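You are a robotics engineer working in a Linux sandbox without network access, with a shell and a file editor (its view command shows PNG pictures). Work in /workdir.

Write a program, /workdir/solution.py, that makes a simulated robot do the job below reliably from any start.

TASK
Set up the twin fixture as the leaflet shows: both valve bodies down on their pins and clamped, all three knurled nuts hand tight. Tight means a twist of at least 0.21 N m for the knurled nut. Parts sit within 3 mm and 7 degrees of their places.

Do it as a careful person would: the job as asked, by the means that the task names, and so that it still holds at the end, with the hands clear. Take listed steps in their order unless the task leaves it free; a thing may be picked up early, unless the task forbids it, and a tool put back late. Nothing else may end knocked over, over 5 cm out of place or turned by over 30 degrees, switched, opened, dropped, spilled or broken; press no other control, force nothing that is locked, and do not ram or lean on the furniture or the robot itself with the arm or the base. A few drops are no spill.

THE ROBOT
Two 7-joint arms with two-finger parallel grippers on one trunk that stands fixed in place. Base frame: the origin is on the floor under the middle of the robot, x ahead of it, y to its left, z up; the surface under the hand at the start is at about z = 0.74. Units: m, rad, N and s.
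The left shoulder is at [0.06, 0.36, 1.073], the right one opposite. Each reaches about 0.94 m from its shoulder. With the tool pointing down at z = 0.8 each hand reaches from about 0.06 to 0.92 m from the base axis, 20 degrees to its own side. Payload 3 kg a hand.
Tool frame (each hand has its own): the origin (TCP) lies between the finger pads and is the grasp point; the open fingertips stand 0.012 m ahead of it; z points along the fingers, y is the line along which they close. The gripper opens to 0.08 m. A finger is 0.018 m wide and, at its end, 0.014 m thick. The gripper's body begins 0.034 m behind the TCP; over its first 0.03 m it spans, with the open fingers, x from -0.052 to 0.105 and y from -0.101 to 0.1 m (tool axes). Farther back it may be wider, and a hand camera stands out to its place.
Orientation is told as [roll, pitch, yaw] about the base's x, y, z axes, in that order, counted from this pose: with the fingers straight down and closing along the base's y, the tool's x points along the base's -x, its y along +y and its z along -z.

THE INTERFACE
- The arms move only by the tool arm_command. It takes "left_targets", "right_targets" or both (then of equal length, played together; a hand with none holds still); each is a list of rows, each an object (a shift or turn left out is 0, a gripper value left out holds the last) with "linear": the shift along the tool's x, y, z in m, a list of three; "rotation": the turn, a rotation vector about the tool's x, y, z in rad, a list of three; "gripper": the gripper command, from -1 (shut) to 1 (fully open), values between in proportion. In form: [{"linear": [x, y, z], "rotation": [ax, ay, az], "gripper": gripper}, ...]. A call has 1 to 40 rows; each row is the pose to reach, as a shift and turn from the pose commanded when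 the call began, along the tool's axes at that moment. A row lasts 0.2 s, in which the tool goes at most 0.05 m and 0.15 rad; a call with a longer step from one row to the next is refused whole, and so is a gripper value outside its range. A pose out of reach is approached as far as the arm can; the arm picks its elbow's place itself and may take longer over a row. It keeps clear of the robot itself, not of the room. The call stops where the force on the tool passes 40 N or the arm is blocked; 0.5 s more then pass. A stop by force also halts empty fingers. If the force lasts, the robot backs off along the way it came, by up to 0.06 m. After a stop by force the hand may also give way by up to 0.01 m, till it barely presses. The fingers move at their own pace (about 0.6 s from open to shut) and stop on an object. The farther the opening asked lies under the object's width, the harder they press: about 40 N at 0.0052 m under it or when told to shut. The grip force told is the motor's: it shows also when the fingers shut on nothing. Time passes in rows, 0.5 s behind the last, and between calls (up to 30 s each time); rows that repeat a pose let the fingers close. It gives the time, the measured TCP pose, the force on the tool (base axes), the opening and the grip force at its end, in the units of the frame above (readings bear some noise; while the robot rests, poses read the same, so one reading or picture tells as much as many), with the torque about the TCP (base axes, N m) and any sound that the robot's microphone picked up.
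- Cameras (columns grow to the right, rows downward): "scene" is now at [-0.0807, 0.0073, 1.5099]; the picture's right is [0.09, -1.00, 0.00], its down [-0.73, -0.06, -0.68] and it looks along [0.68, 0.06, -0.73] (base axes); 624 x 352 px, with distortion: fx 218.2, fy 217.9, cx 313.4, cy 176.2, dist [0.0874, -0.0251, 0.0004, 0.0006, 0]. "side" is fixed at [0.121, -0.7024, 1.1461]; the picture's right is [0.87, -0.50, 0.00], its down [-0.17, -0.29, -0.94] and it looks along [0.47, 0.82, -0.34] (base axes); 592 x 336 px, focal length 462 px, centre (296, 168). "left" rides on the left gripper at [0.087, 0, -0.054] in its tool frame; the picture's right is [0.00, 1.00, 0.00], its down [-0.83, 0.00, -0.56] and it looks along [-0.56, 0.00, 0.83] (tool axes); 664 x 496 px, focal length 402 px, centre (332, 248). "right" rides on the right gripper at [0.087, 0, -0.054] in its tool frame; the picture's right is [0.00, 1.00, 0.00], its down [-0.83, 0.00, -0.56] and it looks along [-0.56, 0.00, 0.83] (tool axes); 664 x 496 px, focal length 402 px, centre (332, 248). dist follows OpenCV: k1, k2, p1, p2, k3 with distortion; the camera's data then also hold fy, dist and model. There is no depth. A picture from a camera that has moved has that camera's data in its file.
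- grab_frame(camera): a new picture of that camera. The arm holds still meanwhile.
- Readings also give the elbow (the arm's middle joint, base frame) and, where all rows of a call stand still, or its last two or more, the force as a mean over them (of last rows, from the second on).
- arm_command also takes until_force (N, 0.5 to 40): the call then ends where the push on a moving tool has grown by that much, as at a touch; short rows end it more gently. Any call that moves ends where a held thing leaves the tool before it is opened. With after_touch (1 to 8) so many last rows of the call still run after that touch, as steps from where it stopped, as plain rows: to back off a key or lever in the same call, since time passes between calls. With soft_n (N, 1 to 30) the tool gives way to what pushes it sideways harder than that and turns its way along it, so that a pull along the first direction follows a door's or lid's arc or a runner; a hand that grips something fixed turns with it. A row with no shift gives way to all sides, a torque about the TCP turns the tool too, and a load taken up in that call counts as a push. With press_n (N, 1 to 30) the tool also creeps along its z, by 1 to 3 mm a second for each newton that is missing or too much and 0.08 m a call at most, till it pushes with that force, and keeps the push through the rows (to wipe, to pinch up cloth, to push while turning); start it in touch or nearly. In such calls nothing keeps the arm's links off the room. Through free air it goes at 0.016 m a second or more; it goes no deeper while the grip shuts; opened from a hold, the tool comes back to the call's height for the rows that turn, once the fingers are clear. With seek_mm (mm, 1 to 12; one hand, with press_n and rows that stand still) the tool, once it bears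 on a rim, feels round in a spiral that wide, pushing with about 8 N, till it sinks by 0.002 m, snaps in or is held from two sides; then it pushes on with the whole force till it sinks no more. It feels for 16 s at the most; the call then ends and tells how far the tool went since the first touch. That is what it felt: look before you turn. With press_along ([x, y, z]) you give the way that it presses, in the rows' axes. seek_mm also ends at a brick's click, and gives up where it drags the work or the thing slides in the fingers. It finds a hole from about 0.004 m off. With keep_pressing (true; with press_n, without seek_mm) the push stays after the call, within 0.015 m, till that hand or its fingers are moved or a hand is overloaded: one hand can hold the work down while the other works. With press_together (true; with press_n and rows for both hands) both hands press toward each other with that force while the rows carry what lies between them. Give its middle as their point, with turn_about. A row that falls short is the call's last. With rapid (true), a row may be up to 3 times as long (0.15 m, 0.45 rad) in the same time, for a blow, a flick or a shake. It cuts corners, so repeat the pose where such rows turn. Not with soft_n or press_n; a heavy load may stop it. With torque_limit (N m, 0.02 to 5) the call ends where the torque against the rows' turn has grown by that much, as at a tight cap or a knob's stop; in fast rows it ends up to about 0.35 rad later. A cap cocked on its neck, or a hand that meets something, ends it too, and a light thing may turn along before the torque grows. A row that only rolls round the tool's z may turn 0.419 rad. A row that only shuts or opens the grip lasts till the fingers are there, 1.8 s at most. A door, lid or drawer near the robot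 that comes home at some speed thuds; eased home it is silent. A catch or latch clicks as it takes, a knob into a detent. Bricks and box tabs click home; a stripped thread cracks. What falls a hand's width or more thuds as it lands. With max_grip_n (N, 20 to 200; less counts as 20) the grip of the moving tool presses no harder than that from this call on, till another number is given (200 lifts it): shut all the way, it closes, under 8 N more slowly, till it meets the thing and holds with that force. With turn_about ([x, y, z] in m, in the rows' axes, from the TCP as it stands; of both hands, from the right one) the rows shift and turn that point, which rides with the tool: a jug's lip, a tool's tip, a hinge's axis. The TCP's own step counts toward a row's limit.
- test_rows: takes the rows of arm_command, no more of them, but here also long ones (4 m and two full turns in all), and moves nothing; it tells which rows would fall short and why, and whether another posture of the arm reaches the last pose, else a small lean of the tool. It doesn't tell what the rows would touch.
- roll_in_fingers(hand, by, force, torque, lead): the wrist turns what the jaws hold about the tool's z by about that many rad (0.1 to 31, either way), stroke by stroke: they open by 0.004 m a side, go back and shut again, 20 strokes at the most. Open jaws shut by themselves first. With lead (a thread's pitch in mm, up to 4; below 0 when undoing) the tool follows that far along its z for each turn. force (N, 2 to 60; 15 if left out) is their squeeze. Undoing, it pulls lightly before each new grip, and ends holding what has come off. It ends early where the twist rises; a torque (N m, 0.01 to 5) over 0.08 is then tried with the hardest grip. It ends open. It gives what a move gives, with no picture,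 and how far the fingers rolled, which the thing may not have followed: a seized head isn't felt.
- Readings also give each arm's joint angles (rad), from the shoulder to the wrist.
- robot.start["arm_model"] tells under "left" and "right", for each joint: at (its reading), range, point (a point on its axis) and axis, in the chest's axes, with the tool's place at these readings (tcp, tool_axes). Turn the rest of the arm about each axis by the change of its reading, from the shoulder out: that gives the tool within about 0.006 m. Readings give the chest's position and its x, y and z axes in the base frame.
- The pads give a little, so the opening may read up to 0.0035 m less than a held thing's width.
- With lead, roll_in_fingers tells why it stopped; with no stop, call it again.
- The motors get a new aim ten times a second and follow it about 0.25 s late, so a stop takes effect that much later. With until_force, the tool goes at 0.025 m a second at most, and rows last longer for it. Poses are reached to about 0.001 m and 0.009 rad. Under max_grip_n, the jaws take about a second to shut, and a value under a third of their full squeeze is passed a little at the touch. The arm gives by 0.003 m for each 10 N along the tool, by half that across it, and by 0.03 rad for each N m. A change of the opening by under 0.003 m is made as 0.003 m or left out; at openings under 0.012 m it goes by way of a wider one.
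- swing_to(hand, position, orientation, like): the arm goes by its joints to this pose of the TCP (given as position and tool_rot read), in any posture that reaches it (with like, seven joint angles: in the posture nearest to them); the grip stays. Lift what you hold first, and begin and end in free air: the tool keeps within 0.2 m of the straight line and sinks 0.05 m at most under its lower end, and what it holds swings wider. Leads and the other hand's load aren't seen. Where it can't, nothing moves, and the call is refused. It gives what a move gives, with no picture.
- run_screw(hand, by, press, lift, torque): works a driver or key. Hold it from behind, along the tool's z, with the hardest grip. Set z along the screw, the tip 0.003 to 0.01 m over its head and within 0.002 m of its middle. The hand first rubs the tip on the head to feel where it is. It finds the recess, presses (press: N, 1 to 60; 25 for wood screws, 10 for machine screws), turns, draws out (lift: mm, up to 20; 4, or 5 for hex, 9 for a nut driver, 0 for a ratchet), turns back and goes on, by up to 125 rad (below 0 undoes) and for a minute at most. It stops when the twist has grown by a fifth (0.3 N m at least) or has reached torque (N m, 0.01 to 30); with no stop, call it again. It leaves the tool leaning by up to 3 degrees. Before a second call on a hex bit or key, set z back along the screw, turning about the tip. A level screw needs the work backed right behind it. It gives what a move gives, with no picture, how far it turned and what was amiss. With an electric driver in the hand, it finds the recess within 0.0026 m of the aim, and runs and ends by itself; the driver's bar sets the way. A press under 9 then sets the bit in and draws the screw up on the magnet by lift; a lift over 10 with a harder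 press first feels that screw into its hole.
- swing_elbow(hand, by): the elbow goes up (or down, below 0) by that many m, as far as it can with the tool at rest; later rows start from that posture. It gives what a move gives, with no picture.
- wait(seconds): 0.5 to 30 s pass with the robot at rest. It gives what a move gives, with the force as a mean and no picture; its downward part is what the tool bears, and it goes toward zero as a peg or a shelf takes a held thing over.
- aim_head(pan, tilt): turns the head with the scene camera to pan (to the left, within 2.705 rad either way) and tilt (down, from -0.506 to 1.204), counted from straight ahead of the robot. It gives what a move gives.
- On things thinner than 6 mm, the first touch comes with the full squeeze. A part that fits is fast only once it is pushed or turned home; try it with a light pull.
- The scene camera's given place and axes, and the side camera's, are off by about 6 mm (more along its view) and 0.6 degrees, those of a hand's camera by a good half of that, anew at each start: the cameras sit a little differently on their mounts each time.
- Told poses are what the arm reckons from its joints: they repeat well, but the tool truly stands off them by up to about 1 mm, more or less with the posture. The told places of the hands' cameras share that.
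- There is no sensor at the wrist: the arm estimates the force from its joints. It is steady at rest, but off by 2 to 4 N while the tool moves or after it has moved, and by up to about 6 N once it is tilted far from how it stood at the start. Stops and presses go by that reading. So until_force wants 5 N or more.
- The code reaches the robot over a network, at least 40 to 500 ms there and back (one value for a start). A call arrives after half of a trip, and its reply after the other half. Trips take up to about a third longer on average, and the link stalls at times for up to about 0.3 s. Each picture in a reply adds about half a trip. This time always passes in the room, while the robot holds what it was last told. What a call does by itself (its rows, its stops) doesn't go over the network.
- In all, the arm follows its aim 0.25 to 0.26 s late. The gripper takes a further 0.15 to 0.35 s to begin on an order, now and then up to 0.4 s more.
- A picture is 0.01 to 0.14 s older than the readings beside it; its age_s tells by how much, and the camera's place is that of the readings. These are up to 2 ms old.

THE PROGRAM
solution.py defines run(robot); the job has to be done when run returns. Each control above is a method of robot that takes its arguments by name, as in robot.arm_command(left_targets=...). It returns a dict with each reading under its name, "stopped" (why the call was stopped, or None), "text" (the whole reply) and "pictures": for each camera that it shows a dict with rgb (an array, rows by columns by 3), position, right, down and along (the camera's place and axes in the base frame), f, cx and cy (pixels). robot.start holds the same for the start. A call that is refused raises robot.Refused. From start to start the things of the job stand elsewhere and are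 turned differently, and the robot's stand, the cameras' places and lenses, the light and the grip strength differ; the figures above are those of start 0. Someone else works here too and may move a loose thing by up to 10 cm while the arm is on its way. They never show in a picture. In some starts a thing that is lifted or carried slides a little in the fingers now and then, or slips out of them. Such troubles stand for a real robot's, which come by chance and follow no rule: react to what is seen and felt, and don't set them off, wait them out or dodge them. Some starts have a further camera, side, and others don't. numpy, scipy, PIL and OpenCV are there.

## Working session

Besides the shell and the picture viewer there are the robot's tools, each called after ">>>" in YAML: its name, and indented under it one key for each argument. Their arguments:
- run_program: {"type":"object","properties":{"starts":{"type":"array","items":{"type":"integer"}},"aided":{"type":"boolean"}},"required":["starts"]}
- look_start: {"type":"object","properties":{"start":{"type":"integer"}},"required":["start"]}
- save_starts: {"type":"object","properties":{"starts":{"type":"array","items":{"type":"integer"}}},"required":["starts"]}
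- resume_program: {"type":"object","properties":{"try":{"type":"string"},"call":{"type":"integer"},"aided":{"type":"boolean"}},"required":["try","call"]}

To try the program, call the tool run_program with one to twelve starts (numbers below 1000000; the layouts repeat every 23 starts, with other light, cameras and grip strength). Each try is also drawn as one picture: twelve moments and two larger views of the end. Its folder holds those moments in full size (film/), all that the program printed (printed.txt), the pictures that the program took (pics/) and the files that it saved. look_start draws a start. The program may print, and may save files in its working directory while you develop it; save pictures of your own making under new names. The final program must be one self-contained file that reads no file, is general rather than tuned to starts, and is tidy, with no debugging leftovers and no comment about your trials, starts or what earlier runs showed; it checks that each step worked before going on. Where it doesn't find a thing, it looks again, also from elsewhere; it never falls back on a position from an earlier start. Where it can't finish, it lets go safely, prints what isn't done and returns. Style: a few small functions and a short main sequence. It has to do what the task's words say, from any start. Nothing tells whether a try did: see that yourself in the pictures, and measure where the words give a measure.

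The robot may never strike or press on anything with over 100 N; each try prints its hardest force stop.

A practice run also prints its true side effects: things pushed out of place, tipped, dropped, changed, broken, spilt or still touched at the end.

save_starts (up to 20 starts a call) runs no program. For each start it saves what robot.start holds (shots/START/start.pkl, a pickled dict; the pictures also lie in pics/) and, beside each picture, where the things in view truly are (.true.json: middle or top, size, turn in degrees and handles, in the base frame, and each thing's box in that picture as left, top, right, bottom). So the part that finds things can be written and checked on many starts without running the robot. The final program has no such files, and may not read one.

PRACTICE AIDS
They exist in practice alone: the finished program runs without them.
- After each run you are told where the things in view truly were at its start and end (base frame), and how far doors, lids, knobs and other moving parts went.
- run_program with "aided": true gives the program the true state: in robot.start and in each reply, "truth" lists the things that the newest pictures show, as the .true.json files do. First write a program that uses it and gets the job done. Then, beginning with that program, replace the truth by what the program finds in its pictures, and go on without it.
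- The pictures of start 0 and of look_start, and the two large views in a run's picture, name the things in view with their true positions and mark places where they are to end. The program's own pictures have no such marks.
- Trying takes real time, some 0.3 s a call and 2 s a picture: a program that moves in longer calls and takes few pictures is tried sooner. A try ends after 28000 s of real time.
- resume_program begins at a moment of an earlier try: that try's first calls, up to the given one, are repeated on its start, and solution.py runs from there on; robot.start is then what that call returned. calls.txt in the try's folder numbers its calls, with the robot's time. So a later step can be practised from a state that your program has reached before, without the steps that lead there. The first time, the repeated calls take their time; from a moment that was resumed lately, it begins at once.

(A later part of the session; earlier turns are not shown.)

```bash
cd /workdir; cat src/a_core.py src/b_vision.py
```

```text
"""Sets up the twin fixture in the leaflet's order: pins, valve bodies, heel posts, clamps, washers, nuts.

Parts are found by fitting their outlines in the hand cameras, which are first calibrated on the fixture's
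holes. Poses are 4 x 4 matrices in the base frame; a part's own origin is the middle of its foot.
"""
from collections import namedtuple
from dataclasses import dataclass
from functools import cache, cached_property
from itertools import combinations, cycle, product

import cv2
import numpy as np
from scipy.ndimage import map_coordinates
from scipy.optimize import least_squares
from scipy.spatial.transform import Rotation

MM = 0.001
QUARTER = np.pi / 2
inv, norm = np.linalg.inv, np.linalg.norm


class Failed(Exception):
    """A step did not work out."""


# ---------------------------------------------------------------- poses

def shift(x=0.0, y=0.0, z=0.0):
    pose = np.eye(4)
    pose[:3, 3] = x, y, z
    return pose


def turn(x=0.0, y=0.0, z=0.0):
    pose = np.eye(4)
    pose[:3, :3] = cv2.Rodrigues(np.array([x, y, z], float))[0]
    return pose


def twist(six):
    return shift(*six[:3]) @ turn(*six[3:6])


def apply(pose, points):
    return points @ pose[:3, :3].T + pose[:3, 3]


def rotvec(pose):
    return Rotation.from_matrix(pose[:3, :3]).as_rotvec()


def about(point, motion):
    return shift(*point) @ motion @ shift(*-np.asarray(point))


def raised(pose, height):
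    return shift(z=height) @ pose


def heading(vector):
    return np.arctan2(vector[..., 1], vector[..., 0])


def apart(pose, other):
    """How far two poses are apart; a turn counts by what it does about 0.1 m from its axis."""
    return norm((pose - other) * [0.07, 0.07, 0.07, 1], axis=(-2, -1))


def wrap(angle):
    return (angle + np.pi) % (2 * np.pi) - np.pi


def spins(count):
    return np.array([turn(z=2 * np.pi * i / count) for i in range(count)])


SAME, DOWN = np.eye(4), turn(y=np.pi)


def tool_pose(point, yaw, pitch=0.0):
    """The tool at a point; a positive pitch raises its camera."""
    return shift(*point) @ turn(z=yaw) @ turn(y=pitch) @ DOWN


# ---------------------------------------------------------------- the things (sizes in mm)

def ring(diameter, z, x=0, y=0):
    angles = np.linspace(0, 2 * np.pi, 32, endpoint=False)
    return MM * np.c_[x + diameter / 2 * np.cos(angles), y + diameter / 2 * np.sin(angles), np.full(32, z)]


def lathe(*profile, y=0):
    return np.vstack([ring(*step, y=y) for step in profile])


def prism(width, *profile):
    return MM * np.array([[x, y, z] for x, z in profile for y in (-width / 2, width / 2)])


def block(length, width, low, high):
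    return prism(width, *product((-length / 2, length / 2), (low, high)))


def lattice(*axes):
    return MM * np.array(list(product(*axes)))


def bores(low, high, *holes):
    return [(ring(d, z, x, y), way) for d, x, y in holes for z, way in ((high, 1), (low, -1))]


FLIPPED, ON_END, ON_SIDE = turn(x=np.pi), turn(y=-QUARTER), turn(x=QUARTER)


@dataclass(eq=False)
class Kind:
    name: str
    solids: list                # convex pieces
    marks: list = ()            # flat outlines, each with the way it faces (+1 up, -1 down)
    grips: list = ()            # best first: the axis to close along, the width, the spot's x and z, its depth in the jaws
    entry: float = 0            # how far above its seat it first meets the fixture
    colour: str = ''
    hue: float = 0              # how far its edges show in hue rather than in brightness
    shiny: bool = False         # its sides mirror the bench, so only its marks show
    tumbles: tuple = ()         # the other ways it can lie than upright
    symmetry: int = 0           # like turns about its axis; 0 if round
    reversible: bool = False    # both ends are alike

    def __post_init__(self):
        self.points = np.vstack(self.solids)
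        self.cloud = lattice(*np.linspace(self.points.min(0), self.points.max(0), 6).T / MM)
        self.height = self.points[:, 2].max()
        self.middle = np.array([0, 0, self.height / 2])


X, Y, Z = turn(z=QUARTER), SAME, turn(x=QUARTER)
PIN = Kind('locating pin',
           [lathe((5.6, 0), (7.9, 2.3), (7.9, 12)), lathe((17, 12), (17.9, 12.5), (17.9, 21.5), (17, 22)),
            lathe((7.9, 22), (7.9, 31.7), (5.6, 34))],
           grips=[(Y, 7.9, 0, 30, 7), (Y, 7.9, 0, 32, 7), (Y, 17.9, 0, 21, 8.5), (Y, 7.9, 0, 32, 9), (Z, 34, 4, 17, 6)],
           entry=12, colour='yellow', hue=0.75, tumbles=(ON_END,), reversible=True)
POST = Kind('heel post',
            [lathe((6.4, 0), (7.8, 1), (7.8, 12)), lathe((15.7, 12), (15.7, 41.8)), lathe((6, 42), (6, 47), (4, 49))],
            grips=[(Y, 15.7, 0, 32, 7), (Y, 15.7, 0, 32, 10), (Y, 15.7, 0, 31, 11.5), (Y, 15.7, 0, 20, 7), (Z, 49, 4, 24.5, 6)],
            entry=12, colour='red', tumbles=(ON_END,))
BODY = Kind('valve body', [block(70, 50, 0, 20)],
            [(block(69.8, 49.8, 19.9, 19.9), 1)] + bores(0, 20, (8.6, -22, 0), (8.6, 22, 0), (12, 0, -12), (12, 0, 12)),
            grips=[(Y, 50, 0, 11, 7), (X, 70, 0, 11, 7), (Y, 50, 15, 11, 7)], entry=12, shiny=True, symmetry=2)
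STRAP = Kind('strap clamp', [prism(25.6, (-35, 0), (-35, 12), (19, 12), (35, 5.2), (35, 0))],
             bores(0, 12, (9.4, 7, 0), (7, -23, 0)),
             grips=[(Y, 25.6, 0, 7, 7), (Y, 25.6, 0, 8, 10), (Y, 25.6, -24, 8, 8), (Y, 25.6, 20, 8, 8),
                    (X, 70, 0, 4, 9.5), (X, 70, 0, 4, 13), (Z, 12, -8, 6, 5)],
             entry=26, colour='blue', hue=0.5, tumbles=(FLIPPED, ON_SIDE, inv(ON_SIDE)), symmetry=1)
BRIDGE = Kind('bridge clamp', [block(47.7, 25.7, 5.2, 17), block(28.5, 25.7, 0, 5.2)], bores(0, 17, (9.4, 0, 0)),
              grips=[(Y, 25.7, 0, 11, 7.5), (Y, 25.7, 0, 11, 11), (Y, 25.7, 14, 11, 8), (X, 47.7, 0, 11, 7.5), (Z, 17, 0, 8.5, 5)],
              entry=31, colour='yellow', hue=0.5, tumbles=(FLIPPED, ON_SIDE, ON_END), symmetry=2)
WASHER = Kind('washer', [lathe((22.8, 0.4), (22.8, 4.6))], bores(0.6, 4.4, (9, 0, 0)),
              grips=[(Y, 22.8, 0, 2.5, 8), (Y, 22.8, 0, 2.5, 10.3), (Y, 22.8, 4, 2.5, 10.3)], entry=9, reversible=True)
NUT = Kind('knurled nut', [lathe((18, 0), (18, 8)), lathe((29.6, 8.5), (29.6, 18.5))],
           [(ring(28.4, 19), 1), (ring(17.6, 0.2), -1)] + bores(1, 17.8, (7.8, 0, 0)),
           grips=[(Y, 29.6, 0, 13.5, 4.5), (Y, 29.6, 0, 13.5, 8), (Y, 29.6, 0, 13.5, 11), (Z, 18.5, 0, 9.2, 7), (Y, 29.6, 0, 10.5, 11)],
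           entry=2, colour='dark', tumbles=(FLIPPED, ON_END))
KINDS = (PIN, BODY, POST, BRIDGE, STRAP, WASHER, NUT)

# The fixture's origin is the middle of its top; its y runs along the studs.
HOLES = [(8.3, 0, y) for y in (-134, -72, -28, 28, 72, 134)]
SCREWS = [(12.8, x, y) for x in (-40, 40) for y in (-148, 148)]
STUDS = (-104, 0, 104)
PLATE = Kind('fixture', [block(112, 324, -20, 0)] + [lathe((9, 0), (9, 56), y=y) for y in STUDS],
             [(ring(d, 0, x, y), 1) for d, x, y in HOLES + SCREWS], shiny=True)

# The white strips behind the open fingers' pads, on the side that the camera sees, in the tool's frame turned ACROSS.
BACKING = Kind('fingertips', [block(18, 108, -9, 9)],
               [(apply(shift(-1.5 * MM, y * MM), block(15.6, 4.6, 9.2, 9.2)), 1) for y in (-51.6, 51.6)], shiny=True)
ACROSS = turn(y=QUARTER)

# The leaflet's steps: each part with its seat on the fixture (y, z and turn).
STEPS = ([(PIN, y, -12, 0) for y in (-72, -28, 28, 72)] + [(BODY, y, 10, QUARTER) for y in (-50.6, 50.6)]
         + [(POST, y, -12, 0) for y in (-134, 134)]
         + [(BRIDGE, 0, 25, QUARTER), (STRAP, -111, 30, QUARTER), (STRAP, 111, 30, -QUARTER)]
         + [(WASHER, y, 42, 0) for y in STUDS] + [(NUT, y, 47, 0) for y in STUDS])

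# A washer is let go on its stud and a nut is set on the stud's tip, so far above their seats.
LET_GO = {WASHER: 5 * MM, NUT: 7.8 * MM}

# The leaflet leans back from the front edge of its foot; the washers wait on a board's pegs.
LEAFLET = [apply(shift(x * MM), block(10, 432, 0, min(8 + 1.75 * x, 265))) for x in range(2, 200, 10)]
PEGS = (-60, 0, 60)
BOARD = [block(62, 196, 0, 12)] + [lathe((20, 0), (20, 20.5), y=y) for y in PEGS]


@dataclass(eq=False)
class Part:
    kind: Kind
    pose: np.ndarray
    score: float = 1.0

    @property
    def middle(self):
        return apply(self.pose, self.kind.middle)

    @property
    def solids(self):
        return [apply(self.pose, solid) for solid in self.kind.solids]

    @property
    def foot(self):
        return np.r_[self.middle[:2], apply(self.pose, self.kind.points)[:, 2].min()]

    def distance(self, other):
        return norm(self.middle - other.middle)

    def lean(self, other):
        """The angle between the two poses, as far as it shows."""
        axes = (self.pose[:3, :3] * other.pose[:3, :3]).sum(0)
        upward = abs(axes[2]) if self.kind.reversible else axes[2]
        forward = (1, axes[0], abs(axes[0]))[self.kind.symmetry]
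        return np.arccos(np.clip(min(upward, forward), -1, 1))

    def matches(self, other, distance=4 * MM, angle=0.3):
        return self.kind is other.kind and self.distance(other) < distance and self.lean(other) < angle


def resting(kind, attitude, point):
    """The pose of a part that lies on a level top with its middle over the point."""
    pose = attitude @ shift(*-kind.middle)
    return shift(point[0], point[1], point[2] - apply(pose, kind.points)[:, 2].min()) @ pose


# ---------------------------------------------------------------- pictures

CAMERA = np.array([[0, -0.8268, -0.5625, 0.0867], [1, 0, 0, 0], [0, -0.5625, 0.8268, -0.0538], [0, 0, 0, 1]])
ON_BENCH, ANYHOW = (0.02, 0.02, 0, 0, 0, 0.3), (0.01, 0.01, 0.01, 0.3, 0.3, 0.3)      # how far a guess may be off


def disc(size):
    return cv2.getStructuringElement(cv2.MORPH_ELLIPSE, (size, size))


def hull(pixels):
    return cv2.convexHull(pixels.astype(np.float32))


def paint(image, pixels, value=1):
    cv2.fillConvexPoly(image, np.round(hull(pixels) * 16).astype(np.int32), value, shift=4)


def pad_boxes(width):
    """The two fingertips at an opening, in the tool's frame."""
    return [apply(shift(y=side * (width / 2 + 7 * MM)), block(18, 14, -6, 12)) for side in (-1, 1)]


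@dataclass
class Calibration:
    mount: np.ndarray           # how the camera sits off its told place on the hand
    base: np.ndarray            # how the arm's reckoning is off the other arm's
    bench_colour: np.ndarray = None


class View:
    """A picture of a hand's camera, taken with the fingers this wide apart."""

    def __init__(self, picture, width, calibration):
        axes = np.array([picture['right'], picture['down'], picture['along']]).T
        self.told = shift(*picture['position']) @ turn(*Rotation.from_matrix(axes).as_rotvec())
        self.rgb = cv2.GaussianBlur(np.asarray(picture['rgb'], np.float32), (0, 0), 0.7)
        self.f, self.centre = picture['f'], np.array([picture['cx'], picture['cy']]) - 0.5
        self.size = np.array(self.rgb.shape[1::-1])
        self.width = width
        self.correct(calibration)

    def correct(self, calibration):
        self.tool, self.camera = calibration.base @ self.told @ inv(CAMERA), calibration.base @ self.told @ calibration.mount
        self.to_camera, self.eye, self.calibration = inv(self.camera), self.camera[:3, 3], calibration

    def project(self, points):
        local = apply(self.to_camera, np.atleast_2d(points))
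        return self.centre + self.f * local[:, :2] / np.maximum(local[:, 2:], 0.01)

    def on_level(self, pixels, z):
        """Where the rays through these pixels meet the height z."""
        pixels = np.atleast_2d(pixels)
        rays = np.c_[(pixels - self.centre) / self.f, np.ones(len(pixels))] @ self.camera[:3, :3].T
        return self.eye + rays * (z - self.eye[2]) / np.minimum(rays[:, 2:], -0.01)

    def shows(self, pixels, margin=3):
        return ((pixels > margin) & (pixels < self.size - 1 - margin)).all(axis=1)

    def cover(self, solids):
        """The mask of the pixels that these convex solids take up."""
        mask = np.zeros(self.rgb.shape[:2], np.uint8)
        for solid in solids:
            paint(mask, self.project(solid))
        return mask

    @cached_property
    def free(self):
        """The mask of the pixels that the fingers leave free."""
        pads = pad_boxes(self.width)
        roots = [np.vstack([pad[::2], pad + [0, np.sign(pad[0, 1]) * 14 * MM, -30 * MM]]) for pad in pads]
        return 1 - cv2.dilate(self.cover([apply(self.tool, solid) for solid in pads + roots]), disc(13))

    def sees(self, points):
        pixels = self.project(points)
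        return self.shows(pixels, 0).all() and self.free[tuple(pixels.astype(int).T[::-1])].all()

    @cached_property
    def masks(self):
        """The pixels sorted by their colour against the bench's own green."""
        image = cv2.GaussianBlur(self.rgb, (0, 0), 0.8) / self.calibration.bench_colour + 0.02
        red, light, blue = image[..., 0] / image[..., 1], image[..., 1], image[..., 2] / image[..., 1]
        masks = {'red': (red > 2.0) & (blue > 0.7), 'yellow': (blue < 0.84) & (red > 1.08), 'blue': blue > 1.38}
        plain = ~(masks['red'] | masks['yellow'] | masks['blue'])
        masks['dark'] = plain & ((blue > 1.055) & (light < 1.3) | (light < 0.36))
        masks['bench'] = plain & (red < 1.12) & (abs(blue - 1) < 0.08) & (light > 0.3)
        return {name: cv2.morphologyEx(mask.astype(np.uint8), cv2.MORPH_CLOSE, disc(3)) & self.free for name, mask in masks.items()}


def outline(view, kind, pose):
    """Points along the edges that a part shows, with the edges' normals in the picture."""
    eye = apply(inv(pose), view.eye)
    solids = [] if kind.shiny else kind.solids
    shapes = [apply(pose, s) for s in solids + [m for m, way in kind.marks if way * (eye[2] - m[0, 2]) > 0.015]]
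    flat = [view.project(shape) for shape in shapes]
    points, normals = [np.empty((0, 3))], [np.empty((0, 2))]
    for index, (shape, pixels) in enumerate(zip(shapes, flat)):
        loop = cv2.convexHull(pixels.astype(np.float32), returnPoints=False).ravel()
        loop = np.r_[loop, loop[0]]
        steps = np.diff(pixels[loop], axis=0)
        lengths = np.r_[0, np.cumsum(norm(steps, axis=1))]
        at = np.linspace(0, lengths[-1], int(np.clip(lengths[-1] / 2, 12, 150)), endpoint=False)
        along = steps[np.searchsorted(lengths, at, 'right').clip(1, len(steps)) - 1]
        spots = np.c_[tuple(np.interp(at, lengths, shape[loop, axis]) for axis in range(3))]
        others = [hull(flat[i]) for i in range(len(solids)) if i != index and index < len(solids)]
        free = [all(cv2.pointPolygonTest(h, tuple(p), True) < -0.7 for h in others) for p in view.project(spots)]
        points.append(spots[free])
        normals.append((along[:, ::-1] * [1, -1] / (norm(along, axis=1, keepdims=True) + 1e-9))[free])
    return np.vstack(points), np.vstack(normals)


def hidden(view, points, boxes):
    """Which points lie behind any of the boxes, which are square to the tool."""
    to_tool = inv(view.tool)
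    eye, rays = apply(to_tool, view.eye), (points - view.eye) @ to_tool[:3, :3].T + 1e-12
    behind = np.zeros(len(points), bool)
    for box in boxes:
        near, far = np.sort([(box.min(0) - 0.4 * MM - eye) / rays, (box.max(0) + 0.4 * MM - eye) / rays], axis=0)
        behind |= (near.max(1) < far.min(1)) & (near.max(1) < 1)
    return behind


def edges(view, kind, pose, reach):
    """For each outline point in sight: the point, its normal, the nearest strong edge, and whether there is one."""
    points, normals = outline(view, kind, pose)
    pixels = view.project(points)
    seen = view.shows(pixels) & ((kind is BACKING) | ~hidden(view, points, pad_boxes(view.width)))
    points, normals, pixels = points[seen], normals[seen], pixels[seen]
    offsets = np.arange(-reach - 0.5, reach + 0.6, 0.25)
    probes = pixels[:, None] + offsets[:, None] * normals[:, None]
    colours = np.stack([map_coordinates(view.rgb[..., c], probes.T[::-1], order=1, mode='nearest').T for c in range(3)], -1)
    light = colours.sum(2, keepdims=True) + 30
    shades = np.dstack([(1 - kind.hue) * colours / np.sqrt(light.mean(1, keepdims=True)), 27 * kind.hue * colours / light])
    slope = norm(shades[:, 4:] - shades[:, :-4], axis=2)
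    offsets = offsets[2:-2]
    best = (slope * np.exp(-0.5 * (offsets / reach) ** 2)).argmax(1)
    peak = slope[np.arange(len(best)), best]
    weights = np.maximum(slope - 0.7 * peak[:, None], 0) * (abs(offsets - offsets[best, None]) <= 1.5)
    found = (weights * offsets).sum(1) / (weights.sum(1) + 1e-9)
    return points, normals, pixels + found[:, None] * normals, (peak > 0.3) & (abs(found) < reach - 0.3)


def fit(views, kind, pose, slack=ON_BENCH, axes=SAME, reaches=(5, 3, 2)):
    """Moves a pose till its outline lies on the pictures' edges; gives it and the share of the outline that does.

    slack is how far it may be off along and about the given axes.
    """
    frame = shift(*apply(pose, kind.middle)) @ turn(*rotvec(axes))
    slack, moved = np.array(slack, float), np.zeros(6)
    posed = lambda six: frame @ twist(six) @ inv(frame) @ pose
    for reach in reaches:
        found = [(view, *edges(view, kind, posed(moved), reach)) for view in views]
        to_part, sharp = inv(posed(moved)), np.concatenate([entry[4] for entry in found])
        if sharp.sum() < 12:
            return pose, 0.0

        def misses(six):
            motion = posed(six) @ to_part
            return np.concatenate([((v.project(apply(motion, p)) - q) * n).sum(1) for v, p, n, q, _ in found])[sharp]

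        miss = misses(moved)
        slopes = np.array([(misses(moved + 1e-5 * unit) - miss) / 1e-5 * s for unit, s in zip(np.eye(6), slack)]).T
        step, so_far = np.zeros(6), moved / np.maximum(slack, 1e-12)
        for scale in np.geomspace(reach / 2, 0.5, 6):
            weighted = slopes.T * 0.2 / (1 + ((miss + slopes @ step) / scale) ** 2)
            step = -np.linalg.solve(weighted @ slopes + np.eye(6), weighted @ miss + so_far)
        moved = moved + step * slack
    return posed(moved), float((abs(misses(moved)) < 0.8).sum() / len(sharp))


def spots(view, contrasts=(0.66,)):
    """The middles of the small, round, dark spots in a picture: holes and screw heads."""
    grey, found = view.rgb.mean(2) + 1, []
    against = grey / cv2.morphologyEx(grey, cv2.MORPH_CLOSE, disc(31))
    for contrast in contrasts:
        for contour in cv2.findContours((against < contrast).astype(np.uint8), cv2.RETR_LIST, cv2.CHAIN_APPROX_NONE)[0]:
            if len(contour) >= 8:
                middle, (short, long), _ = cv2.fitEllipse(contour)
                oval = cv2.contourArea(contour) > 0.68 * short * long and 2.5 < short and long < min(45, 3 * short)
                if oval and all(norm(np.subtract(middle, other)) > 1.5 for other in found):
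                    found.append(middle)
    return np.reshape(found, (-1, 2))


def rings(view):
    """The middles of the patches in a picture that look most like a washer from above."""
    grey, (y, x) = cv2.GaussianBlur(view.rgb.mean(2), (0, 0), 0.8), np.mgrid[-32:33, -32:33]
    slope, likeness = cv2.Sobel(grey, -1, 1, 0) + 1j * cv2.Sobel(grey, -1, 0, 1), 0
    edge = slope ** 2 / (abs(slope) ** 2 + 100)
    for size in range(16, 28, 2):
        kernel = sum(np.exp(2j * np.arctan2(y, x) - ((np.hypot(x, y) - radius) / 1.5) ** 2) / radius for radius in (size, 0.4 * size))
        likeness = np.maximum(likeness, cv2.filter2D(edge.real, -1, kernel.real) + cv2.filter2D(edge.imag, -1, kernel.imag))
    peaks = np.argwhere(likeness == cv2.dilate(likeness, disc(11)))
    return peaks[np.argsort(-likeness[tuple(peaks.T)])[:10], ::-1]


def find_plate(view, z):
    """The fixture's pose at about this height that explains most dark spots in a picture, and about how many."""
    pattern, marks, best = MM * np.array([(x, y, 0) for _, x, y in HOLES + SCREWS]), spots(view), (None, 0)
    for holes in (view.on_level(marks, z + off * MM) for off in range(-12, 13, 4)):
        for (a, b), (c, d) in product(combinations(holes[np.argsort(holes[:, 1])], 2), combinations(pattern[:len(HOLES)], 2)):
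            if abs(norm(b - a) - (d - c)[1]) < 2 * MM:
                pose = shift(*(a + b) / 2) @ turn(z=heading(b - a) - QUARTER) @ shift(*-(c + d) / 2)
                misses = norm(apply(pose, pattern)[:, None] - holes, axis=2).min(1)
                best = max(best, (pose, np.exp(-(misses / (4 * MM)) ** 2).sum()), key=lambda entry: entry[1])
    return best


def landmarks(view, kind, pose, slack, reaches):
    """If a thing shows near this pose: the view, and points on the thing's edges with their normals and pixels."""
    pose, score = fit([view], kind, pose, np.repeat(slack, 3), reaches=reaches)
    points, normals, pixels, sharp = edges(view, kind, pose, 2)
    return [(view, apply(inv(pose), points[sharp]), normals[sharp], pixels[sharp])] if score > 0.45 else []


def solve_mount(views, plate):
    """The camera mount and the fixture's pose that agree best with these pictures of its holes and of the fingertips."""
    def fixture(x):
        return plate @ twist([*x[6:9], 0, 0, x[9]])

    def misses(x):
        for view in views:
            view.correct(Calibration(twist(x[:6]), SAME))
        seen = [(fixture(x), *entry) for entry in holes] + [(entry[0].tool @ ACROSS, *entry) for entry in tips]
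        return np.concatenate([((view.project(apply(pose, p)) - q) * n).sum(1) for pose, view, p, n, q in seen] + [x[:6] * 100])

    x = np.zeros(10)
    for anchors in ([], views[::3], views[::3]):
        tips = sum((landmarks(view, BACKING, view.tool @ ACROSS, (2 * MM, 0), (8, 4, 2)) for view in anchors), [])
        found = [(view, *find_plate(view, plate[2, 3])) for view in views]
        holes = sum((landmarks(view, PLATE, pose, (5 * MM, 0.02), (5, 3, 2)) for view, pose, count in found
                     if count > 4 and apart(pose, plate) < 0.04), [])
        if len(holes) < 3:
            raise Failed('the fixture shows in too few pictures to calibrate on')
        x = least_squares(misses, x, loss='soft_l1', f_scale=0.5, x_scale=MM).x
        error = np.median(abs(misses(x)))
    if error > 0.8:
        raise Failed('the camera could not be calibrated')
    return twist(x[:6]), fixture(x)


def bench_colour(views, fixture):
    points = apply(fixture, lattice(range(-220, 120, 20), range(-500, 500, 20), [-20]))
    points = points[abs(apply(inv(fixture), points)[:, :2] / [0.09, 0.2]).max(1) > 1]
    return np.median([view.rgb[tuple(view.project(point)[0, ::-1].astype(int))]
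                      for view in views for point in points if view.sees(point)], axis=0)


# ---------------------------------------------------------------- finding parts

def blob_guesses(view, kind, contour, z, bears):
    """For each way a part can lie, the pose whose shape is most like a blob of its colour."""
    x, y, width, height = cv2.boundingRect(contour)
    corner = np.array([x - width // 2, y - height // 2])
    blob = cv2.fillPoly(np.zeros((2 * height, 2 * width), np.uint8), [contour - corner], 1)
    middle = np.argwhere(blob).mean(0)[::-1] + corner

    def likeness(pose):
        shape = np.zeros_like(blob)
        for solid in kind.solids:
            paint(shape, view.project(apply(pose, solid)) - corner)
        return (shape & blob).sum() / (shape | blob).sum()

    for rest in (SAME, *kind.tumbles):
        level = apply(resting(kind, rest, (0, 0, z)), kind.middle)[2]
        point = np.r_[view.on_level(middle, level)[0, :2], z]
        if bears(point) and likeness(resting(kind, rest, point)) > 0.15:
            turns = 1 if kind.symmetry == 0 and abs(rest[2, 2]) > 0.9 else 24
            pose = max((resting(kind, spin @ rest, point) for spin in spins(turns)), key=likeness)
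            if likeness(pose) > 0.5:
                yield pose
                if turns > 1 and not kind.reversible:
                    yield about(point, turn(z=np.pi)) @ pose


def guesses(view, kind, marks, ground, z, bears):
    """Rough poses on a top at height z, from coloured blobs and from holes."""
    if kind.colour:
        for contour in cv2.findContours(view.masks[kind.colour] & ground, cv2.RETR_EXTERNAL, cv2.CHAIN_APPROX_SIMPLE)[0]:
            if 60 < cv2.contourArea(contour) < 40000:
                yield from blob_guesses(view, kind, contour, z, bears)
    holes = view.on_level(marks, z + kind.height - MM) * [1, 1, 0] + [0, 0, z]
    holes = holes[bears(holes)]
    if kind in (WASHER, NUT):
        yield from (shift(*hole) for hole in holes)
    if kind is BODY:
        for (a, b), (spacing, yaw) in product(combinations(holes, 2), ((44 * MM, 0), (24 * MM, QUARTER))):
            if abs(norm(b - a) - spacing) < 2 * MM and (norm(holes - (a + b) / 2, axis=1) < 24 * MM).sum() >= 3:
                yield shift(*(a + b) / 2) @ turn(z=heading(b - a) + yaw)


def colour_match(view, part):
    """How well a part's shape agrees with the patch of its colour, from 0 to 1."""
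    if not part.kind.colour:
        return 1.0
    shape = view.cover(part.solids) & view.free
    patch = view.masks[part.kind.colour] & cv2.dilate(shape, np.ones((2 * int(np.sqrt(shape.sum()) / 6) + 1,) * 2))
    return min(1.0, (shape & patch).sum() / max((shape | patch).sum(), 1) / (0.6 if part.kind is NUT else 0.85))


def sighting(view, kind, pose):
    """Fits a guess to a picture and scores it; a part is upright unless it clearly isn't."""
    if not view.sees(apply(pose, kind.middle)) or colour_match(view, Part(kind, pose)) < 0.3:
        return Part(kind, pose, 0.0)
    part = Part(kind, *fit([view], kind, pose, reaches=(5, 3, 2) if kind.colour else (2.5, 2)))
    part.score *= colour_match(view, part) * (1.0 if pose[2, 2] > 0.9 else 0.9)
    return part


def vote(views, seen):
    """The parts that the pictures agree on, best first; each explains away other sightings of its pixels."""
    def support(part):
        scores = [max((other.score for other in found if part.matches(other)), default=0) for found in seen]
        return sum(scores) / sum(score > 0 or view.sees(apply(part.pose, part.kind.points)) for view, score in zip(views, scores))

    parts = []
    while any(seen):
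        best = max((part for found in seen for part in found), key=lambda part: support(part) + 0.01 * part.score)
        parts.append(Part(best.kind, best.pose, support(best)))
        shapes = [hull(view.project(np.vstack(best.solids))) for view in views]
        seen = [[part for part in found if cv2.pointPolygonTest(shape, tuple(view.project(part.middle)[0]), True) < -3]
                for view, shape, found in zip(views, shapes, seen)]
    return [part for part in parts if part.score > 0.25]
```

```bash
cd /workdir; cat src/c_bench.py src/d_arm.py
```

```text
# ---------------------------------------------------------------- the bench

CELL, CORNER, CELLS = 2 * MM, np.array([0.1, -0.9]), (540, 940)
RACK, PEG, STEM = 18 * MM, 20.5 * MM, 12 * MM       # the heights of the pins' rack, the washers' pegs and a pin's foot
LEVELS = np.array([0, 12 * MM, RACK, PEG])          # of the tops that a part can lie on, above the bench
TILTS = [SAME] + [spin @ turn(x=lean) @ spin.T for lean in (0.25, 0.5) for spin in spins(8)]
WORK_AREA = apply(shift(x=0.055), block(600, 1320, -20, -20))
LEAFLET_PATCH = lattice((0, 36), (-212, 212), [0]), lattice((-12, 36), (-232, 232), [0]), range(-30, 31)
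BOARD_PATCH = block(50, 184, 0, 0), block(74, 208, 0, 0), range(-90, 90, 2)
Maps = namedtuple('Maps', 'tight roomy wide brink')     # things' heights with three margins; the bench's edge zone


def cells(points):
    index = np.clip(np.round((points[..., :2] - CORNER) / CELL).astype(int), 0, np.array(CELLS) - 1)
    return index[..., 0], index[..., 1]


def relief(solids):
    """A map of the solids' heights."""
    heights = np.zeros(CELLS, np.float32)
    for solid in sorted(solids, key=lambda solid: solid[:, 2].max()):
        paint(heights, ((solid[:, :2] - CORNER) / CELL)[:, ::-1], solid[:, 2].max())
    return heights


def chart(views, z):
    """A map of where something else than the bare bench shows, from 0 to 1."""
    grid = np.c_[CORNER + CELL * np.indices(CELLS).reshape(2, -1).T, np.full(np.prod(CELLS), z)]
    seen, bare = np.zeros((2, *CELLS), np.float32)
    for view in views:
        pixels = view.project(grid).astype(np.float32).reshape(*CELLS, 2)
        seen += cv2.remap(view.free, pixels, None, cv2.INTER_NEAREST)
        bare += cv2.remap(view.masks['bench'], pixels, None, cv2.INTER_NEAREST)
    return np.clip(1.5 - 3 * bare / np.maximum(seen, 1), 0, 1)


class Bench:
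    """What stands where: the fixture, the leaflet, the parts, and the heights of all else."""

    def __init__(self, fixture, views, placed):
        self.fixture, self.z = fixture, fixture[2, 3] - 20 * MM
        self.area = relief([apply(fixture, WORK_AREA)]) > 0
        self.loose, self.placed = [], placed
        plate = relief(Part(PLATE, fixture).solids[:1])
        covered, covered_higher = (chart(views, self.z + up * MM) * (plate == 0) for up in (0, 9))
        leaflets = self.find_shape(covered, *LEAFLET_PATCH)
        if not leaflets:
            raise Failed('the leaflet is not in sight')
        boards = self.find_shape(covered_higher, *BOARD_PATCH)
        self.leaflet = [apply(pose, solid) for pose in leaflets for solid in LEAFLET]
        known = np.maximum(plate, relief(self.leaflet + [apply(pose, solid) for pose in boards for solid in BOARD]))
        unknown = np.uint8((covered > 0.5) & (known == 0))
        rack = cv2.dilate(cv2.erode(unknown, disc(39)), disc(33))
        self.ground = np.maximum(known, self.z + RACK * np.float32(rack))
        self.unexplained = unknown & (cv2.dilate(np.maximum(known, relief(self.solids())), disc(9)) == 0)
        self.notice(views)
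        pegs = [Part(WASHER, pose @ shift(0, y * MM, PEG), 0.3) for pose in boards for y in PEGS]
        if self.lacks(WASHER):
            self.loose += [peg for peg in pegs if not any(peg.matches(part, 15 * MM) for part in self.loose)]

    def find_shape(self, covered, shape, surround, yaws):
        """The pose of the patch that is most like a shape with bare bench round it, if there is one."""
        reach = int(norm(surround, axis=1).max() / CELL) + 1
        best = (0.0, None)
        for yaw in np.radians(yaws):
            inner, outer = np.zeros((2, 2 * reach + 1, 2 * reach + 1), np.float32)
            for mask, corners in ((inner, shape), (outer, surround)):
                paint(mask, apply(turn(z=yaw), corners)[:, 1::-1] / CELL + reach)
            rim = outer * (1 - inner)
            likeness = cv2.filter2D(covered, -1, inner / inner.sum() - rim / rim.sum()) * self.area
            point = CORNER + CELL * np.array(np.unravel_index(likeness.argmax(), CELLS))
            best = max(best, (likeness.max(), shift(*point, self.z) @ turn(z=yaw)), key=lambda entry: entry[0])
        return [best[1]] if best[0] > 0.45 else []

    def solids(self, without=None):
        return [solid for part in [Part(PLATE, self.fixture)] + self.loose + self.placed if part is not without for solid in part.solids]

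    def heights(self, without=None):
        clutter = cv2.dilate(cv2.morphologyEx(self.unexplained, cv2.MORPH_OPEN, disc(11)), disc(3))
        heights = np.maximum.reduce([self.ground, clutter * np.float32(self.z + RACK), relief(self.solids(without))])
        brink = cv2.dilate(np.uint8(~self.area), np.ones((71, 71)))
        return Maps(*(cv2.dilate(heights, margin) for margin in (disc(3), disc(7), np.ones((41, 41)))), brink)

    def bears(self, points):
        """Whether a part can lie at these points."""
        return self.area[cells(points)] & (abs(self.ground[cells(points)] - points[..., 2]) < 1.5 * MM)

    def lacks(self, kind):
        return sum(part.kind is kind for part in self.loose + self.placed) < sum(step[0] is kind for step in STEPS)

    def of(self, kind):
        return [part for part in self.loose if part.kind is kind]

    def on_fixture(self, part):
        return (abs(apply(inv(self.fixture), part.middle)) < PLATE.points.max(0) + 25 * MM).all()

    def add(self, part):
        self.loose.append(part)
        self.unexplained &= cv2.dilate(relief(part.solids), disc(9)) == 0

    def forget(self, *parts):
        self.loose = [part for part in self.loose if not any(part.matches(other, 15 * MM, np.inf) for other in parts)]

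    def sightings(self, view, expected=()):
        """The loose parts that one picture may show."""
        ground = view.free & (1 - view.cover(self.leaflet + [solid for part in self.placed for solid in part.solids]))
        marks = spots(view, (0.5, 0.65, 0.8))
        marks = marks[map_coordinates(ground, marks.T[::-1], order=0) > 0]
        tried = [sighting(view, kind, pose) for kind, z in product(KINDS, self.z + LEVELS)
                 for pose in guesses(view, kind, marks, ground, z, self.bears)]
        sunk = [Part(kind, pose) for kind in (PIN, POST) for pose in
                guesses(view, kind, marks, ground, self.z + RACK - STEM, lambda foot: self.bears(foot + [0, 0, STEM])) if pose[2, 2] > 0.9]
        tried += [sighting(view, part.kind, part.pose) for part in (*sunk, *expected)]
        return [part for part in tried if part.score > 0.45]

    def notice(self, views):
        """Adds the loose parts in these pictures that aren't known yet."""
        for part in vote(views, [self.sightings(view) for view in views]):
            new = all(other.distance(part) > 15 * MM for other in self.of(part.kind))
            if new and (part.score > 0.65 or self.lacks(part.kind)):
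                self.add(part)

    def notice_stray(self, views, kind):
        """Adds a lost part that these pictures show in any attitude; it may lean on something or lie on other parts."""
        known, tops = self.loose + self.placed, np.maximum(self.ground, relief(self.solids())).clip(self.z)
        stands = np.uint8(self.ground > np.maximum(relief(Part(PLATE, self.fixture).solids), self.z + MM))
        ceiling = np.where(self.area & (cv2.dilate(stands, disc(11)) == 0), cv2.dilate(tops, disc(31)) + 8 * MM, 0)

        def fitted(pose, slack):
            part = Part(kind, *fit(views, kind, pose, slack, reaches=(7, 4, 2)))
            part.score *= np.mean([colour_match(view, part) for view in views]) * all(part.distance(other) > 12 * MM for other in known)
            return part

        def best(parts, count):
            return sorted(parts, key=lambda part: -part.score)[:count]

        rough = []
        for view in views:
            ground = view.free & (1 - view.cover([solid for part in known if part.kind.colour == kind.colour for solid in part.solids]))
            marks = rings(view) if kind is WASHER else spots(view, (0.5, 0.65, 0.8))
            rough += [Part(kind, pose) for z in self.z + MM * np.arange(0, 70, 5)
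                      for pose in guesses(view, kind, marks, ground, z, lambda foot: foot[..., 2] < ceiling[cells(foot)])]
        drops = [tops[cells(part.foot)] - part.foot[2] for part in rough]
        level = [fitted(raised(part.pose, drop), ON_BENCH) for part, drop in zip(rough, drops) if abs(drop) < 3 * MM]
        leaning = [fitted(part.pose, ANYHOW) for part in rough]
        for count in (6, 2):
            leaning = [fitted(about(part.middle, tilt) @ part.pose, ANYHOW) for part, tilt in product(best(leaning, count), TILTS)]
        self.dbg = best(level, 1), best(leaning, 1)
        for part in best(level + [Part(kind, part.pose, 0.8 * part.score) for part in leaning], 1):
            if part.score > 0.43:
                self.add(part)


# ---------------------------------------------------------------- the arms

OPEN = 80 * MM
FINGER = np.vstack([lattice((-9, 0, 9), ys, [z]) for ys, z in (((0, 7, 14), 12), ([17], -6), ([20], -18), ([27], -34))])
HAND = np.vstack([lattice(np.linspace(-16, 16, 4), np.linspace(-102, 102, 15), [-34]),
                  lattice((-27, 27), np.linspace(-102, 102, 15), (-45, -70, -95)),
                  lattice((-52, -40), (-30, -15, 0, 15, 30), (-41, -61, -81)),
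                  lattice((45, 65, 85), (-45, -30, -15, 0, 15, 30, 45), [-44]),
                  lattice([95], (-45, -30, -15, 0, 15, 30, 45), [-49]),
                  lattice([106], (-45, -30, -15, 0, 15, 30, 45), (-66, -85)),
                  ring(176, -110)[::2], ring(176, -135)[::2]])
UPPER_ARM, FOREARM, WRIST, WRIST_OFFSET, WRIST_RADIUS = 0.327, 0.393, 0.207, 0.088, 0.075
ASIDES = (SAME, shift(-0.16), shift(-0.08), shift(-0.02, 0.07), shift(-0.02, -0.07))      # of a way's corners
READINGS = ('position', 'tool_rot', 'width', 'wrist_torque')


def yaw_of(poses):
    return heading(poses[..., 1]) - QUARTER


def gaps(poses, points, heights):
    """For each pose, the least height of its points above the map."""
    world = points @ poses[..., :3, :3].swapaxes(-1, -2) + poses[..., None, :3, 3]
    return (world[..., 2] - heights[cells(world)]).min(-1)


class Hand:
    """An arm with its gripper and camera."""

    def __init__(self, robot, name):
        self.robot, self.name, self.side = robot, name, 1 if name == 'left' else -1
        self.shoulder = robot.start['chest position'] + np.array([0.06, 0.36 * self.side, 0])
        self.home = tool_pose((0.35, 0.58 * self.side, 1.08), 0)
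        self.calibration, self.shunned = Calibration(SAME, SAME), []
        self.note(robot.start)

    def note(self, reply):
        """Takes in a reply's readings; gives the reason if the call was stopped."""
        position, angles, self.width, self.torque = (reply[f'{self.name}_{key}'] for key in READINGS)
        attitude = turn(*Rotation.from_euler('xyz', angles).as_rotvec())
        self.pose = self.reading = self.calibration.base @ shift(*position) @ attitude @ DOWN
        return reply['stopped']

    def look(self):
        view = View(self.robot.grab_frame(camera=self.name)['pictures'][self.name], self.width, self.calibration)
        self.pose = view.tool
        return view

    def calibrate(self, mount, base, views, fixture):
        self.calibration, self.pose = Calibration(mount, base), base @ inv(self.calibration.base) @ self.pose
        for view in views:
            view.correct(self.calibration)
        self.calibration.bench_colour = bench_colour(views, fixture)

    def holds(self, width):
        return -3.5 * MM < self.width - width < 1.5 * MM

    # What the arm can do

    def bearing(self, poses):
        """The yaw at which the wrist's roll is in the middle of its range."""
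        return heading(poses[..., :3, 3] - self.shoulder) - self.side * np.pi / 4

    def wrist(self, poses):
        """The places of the last joint and of the forearm's end."""
        along = poses[..., :3, 2]
        joint = poses[..., :3, 3] - WRIST * along
        across = np.cross(along, np.cross(self.shoulder - joint, along))
        return joint, joint + WRIST_OFFSET * across / norm(across, axis=-1, keepdims=True)

    def stretch(self, poses):
        return norm(self.wrist(poses)[1] - self.shoulder, axis=-1)

    def strain(self, poses):
        """How awkward the poses are for this arm; infinite where it can't take them."""
        stretch, lean = self.stretch(poses), np.arccos(np.clip(-poses[..., 2, 2], -1, 1))
        roll = abs(wrap(yaw_of(poses) - self.bearing(poses)))
        able = (stretch > 0.22) & (stretch < 0.715) & (lean < 1.15) & (roll < 2.6)
        able &= (abs(poses[..., 2, 1]) < 0.45) & (self.side * poses[..., 1, 3] > -0.28)
        for pose in self.shunned:
            able &= apart(poses, pose) > 0.025
        cost = 3 * lean * (1 + lean) + ((roll + 0.5 * lean) / 2.2) ** 4 + 2500 * np.maximum(stretch - 0.68, 0) ** 2
        return np.where(able, cost + 6 * self.bent_back(poses), np.inf)

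    def bent_back(self, poses):
        """Whether the wrist has to bend outward from the forearm to about its limit."""
        line = self.wrist(poses)[1] - self.shoulder
        length = norm(line, axis=-1)
        forearm = np.arccos(np.minimum((FOREARM ** 2 + length ** 2 - UPPER_ARM ** 2) / (2 * FOREARM * length), 1))
        return np.arccos((line * poses[..., :3, 2]).sum(-1) / length) < forearm - 0.33

    def room(self, poses, openings, finger_map, maps):
        """How far the fingers, and the rest of the hand, are above what lies under them."""
        finger = FINGER + np.multiply.outer(openings, [0, 0.5, 0])[..., None, :]
        wrist = np.stack(self.wrist(poses), -2)
        wrist = (wrist[..., 2] - WRIST_RADIUS - maps.wide[cells(wrist)]).min(-1)
        return (gaps(poses, np.concatenate([finger, finger * [1, -1, 1]], -2), finger_map),
                np.minimum(gaps(poses, HAND, maps.roomy), wrist))

    def reaches(self, *corners):
        rows = self.rows(self.sweep([self.pose, *corners], 0.2, 0.6))
        return 'fall short' not in self.robot.test_rows(**rows)['text']

    # Moves

    def sweep(self, corners, step, angle=0.13):
        """The poses along straight lines between the corners, with the wrist's roll kept in its range."""
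        def state(pose):
            yaw = self.bearing(pose) + wrap(yaw_of(pose) - self.bearing(pose))
            return np.r_[pose[:3, 3], yaw, rotvec(turn(z=-yaw) @ pose @ DOWN)]

        poses = []
        for start, end in zip(map(state, corners), map(state, corners[1:])):
            way = end - start
            count = int(max(norm(way[:3]) / step, (abs(way[3]) + norm(way[4:])) / angle)) + 1
            poses += [shift(*s[:3]) @ turn(z=s[3]) @ turn(*s[4:]) @ DOWN for s in np.linspace(start, end, count + 1)[1:]]
        return poses

    def rows(self, poses, opening=None):
        grip = {} if opening is None else {'gripper': float(np.clip(2 * opening / OPEN - 1, -1, 1))}
        rows, turned = [], np.zeros(3)
        for step in inv(self.pose) @ np.array(poses):
            short = rotvec(step)
            turned = min(short, short * (1 - 2 * np.pi / max(norm(short), 1e-9)), key=lambda way: norm(way - turned))
            rows.append({'linear': step[:3, 3].tolist(), 'rotation': turned.tolist(), **grip})
        return {f'{self.name}_targets': rows}

    def play(self, poses, opening=None, **options):
        """Plays a row for each pose; gives the reason if the arm was stopped."""
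        for first in range(0, len(poses), 40):
            some = poses[first:first + 40]
            stopped = self.note(self.robot.arm_command(**self.rows(some, opening), **options))
            if stopped or apart(self.reading, some[-1]) > 10 * MM:
                return stopped or 'the arm fell short'
            if apart(self.reading, some[-1]) < 2.5 * MM:
                self.pose = some[-1]
        return None

    def move(self, *corners, opening=None, step=0.045):
        """Goes through free air."""
        stopped = self.play(self.sweep([self.pose, *corners], step), opening)
        if stopped:
            raise Failed(stopped)

    def feel(self, *corners, step=2 * MM, force=8):
        """Goes slowly; tells whether it stopped at a touch."""
        return bool(self.play(self.sweep([self.pose, *corners], step), until_force=force))

    def grip(self, opening):
        self.play([self.pose], opening, max_grip_n=40)

    def unwind(self):
        """Swings the parked arm into the posture that is most like its first, away from its joints' ends."""
        first = list(self.robot.start[f'{self.name}_joint angles'])
        return not self.note(self.robot.swing_to(hand=self.name, position=self.home[:3, 3].tolist(), orientation=[0, 0, 0], like=first))

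    def route(self, corners, maps, load, opening):
        """The cost and the poses of a way that climbs over things in ramps; a load is kept low and over bare bench."""
        poses = np.array([corners[0], *self.sweep(corners, 14 * MM, 0.064)])
        gap, under = np.min(self.room(poses, opening, maps.roomy, maps), 0), cells(poses[:, :3, 3])
        if load is None:
            lift, toll = np.maximum(20 * MM - gap, 0), 0
        else:
            lift = 12 * MM - np.minimum(gap, gaps(poses, load, maps.roomy))
            toll = 2 * (maps.roomy[under] - maps.roomy.min()) + 0.03 * maps.brink[under] + 0.5 * (poses[:, 2, 3] + lift - maps.roomy.min())
        way = np.r_[0, np.cumsum(norm(np.diff(poses[:, :2, 3], axis=0), axis=1))]
        poses[:, 2, 3] = (poses[:, 2, 3] + lift - np.maximum(abs(way - way[:, None]) - 15 * MM, 0)).max(1)
        return (0.02 + toll + (self.stretch(poses) > 0.715)) @ np.gradient(way) + 0.1 * poses[:, 2, 3].max(), poses

    def travel(self, end, maps, load=None, opening=None):
        """Goes up, over and down to a pose, round things where that pays; a load is carried gently."""
        ways = ([self.pose, first @ self.pose, last @ end, end] for first, last in product(ASIDES[:2 if load is None else None], repeat=2))
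        routes = (self.route(corners, maps, load, max(self.width, opening or 0)) for corners in ways)
        poses = min(routes, key=lambda route: route[0])[1]
        if load is None:
            self.move(*poses[::2], poses[-1], end, opening=opening)
        else:
            self.move(*poses, end, step=21 * MM)

    def lookout(self, point, distance, pitch, yaw):
        """The pose from which the camera looks at a point, or as near to that as the arm reaches."""
        pose = tool_pose(point, yaw * self.side, pitch) @ shift(*-apply(CAMERA, np.array([0, 0, distance])))
        inward = (self.shoulder - point) * [1, 1, 0]
        while self.stretch(pose) > 0.69:
            pose = shift(*5 * MM * inward / norm(inward)) @ pose
        return pose
```

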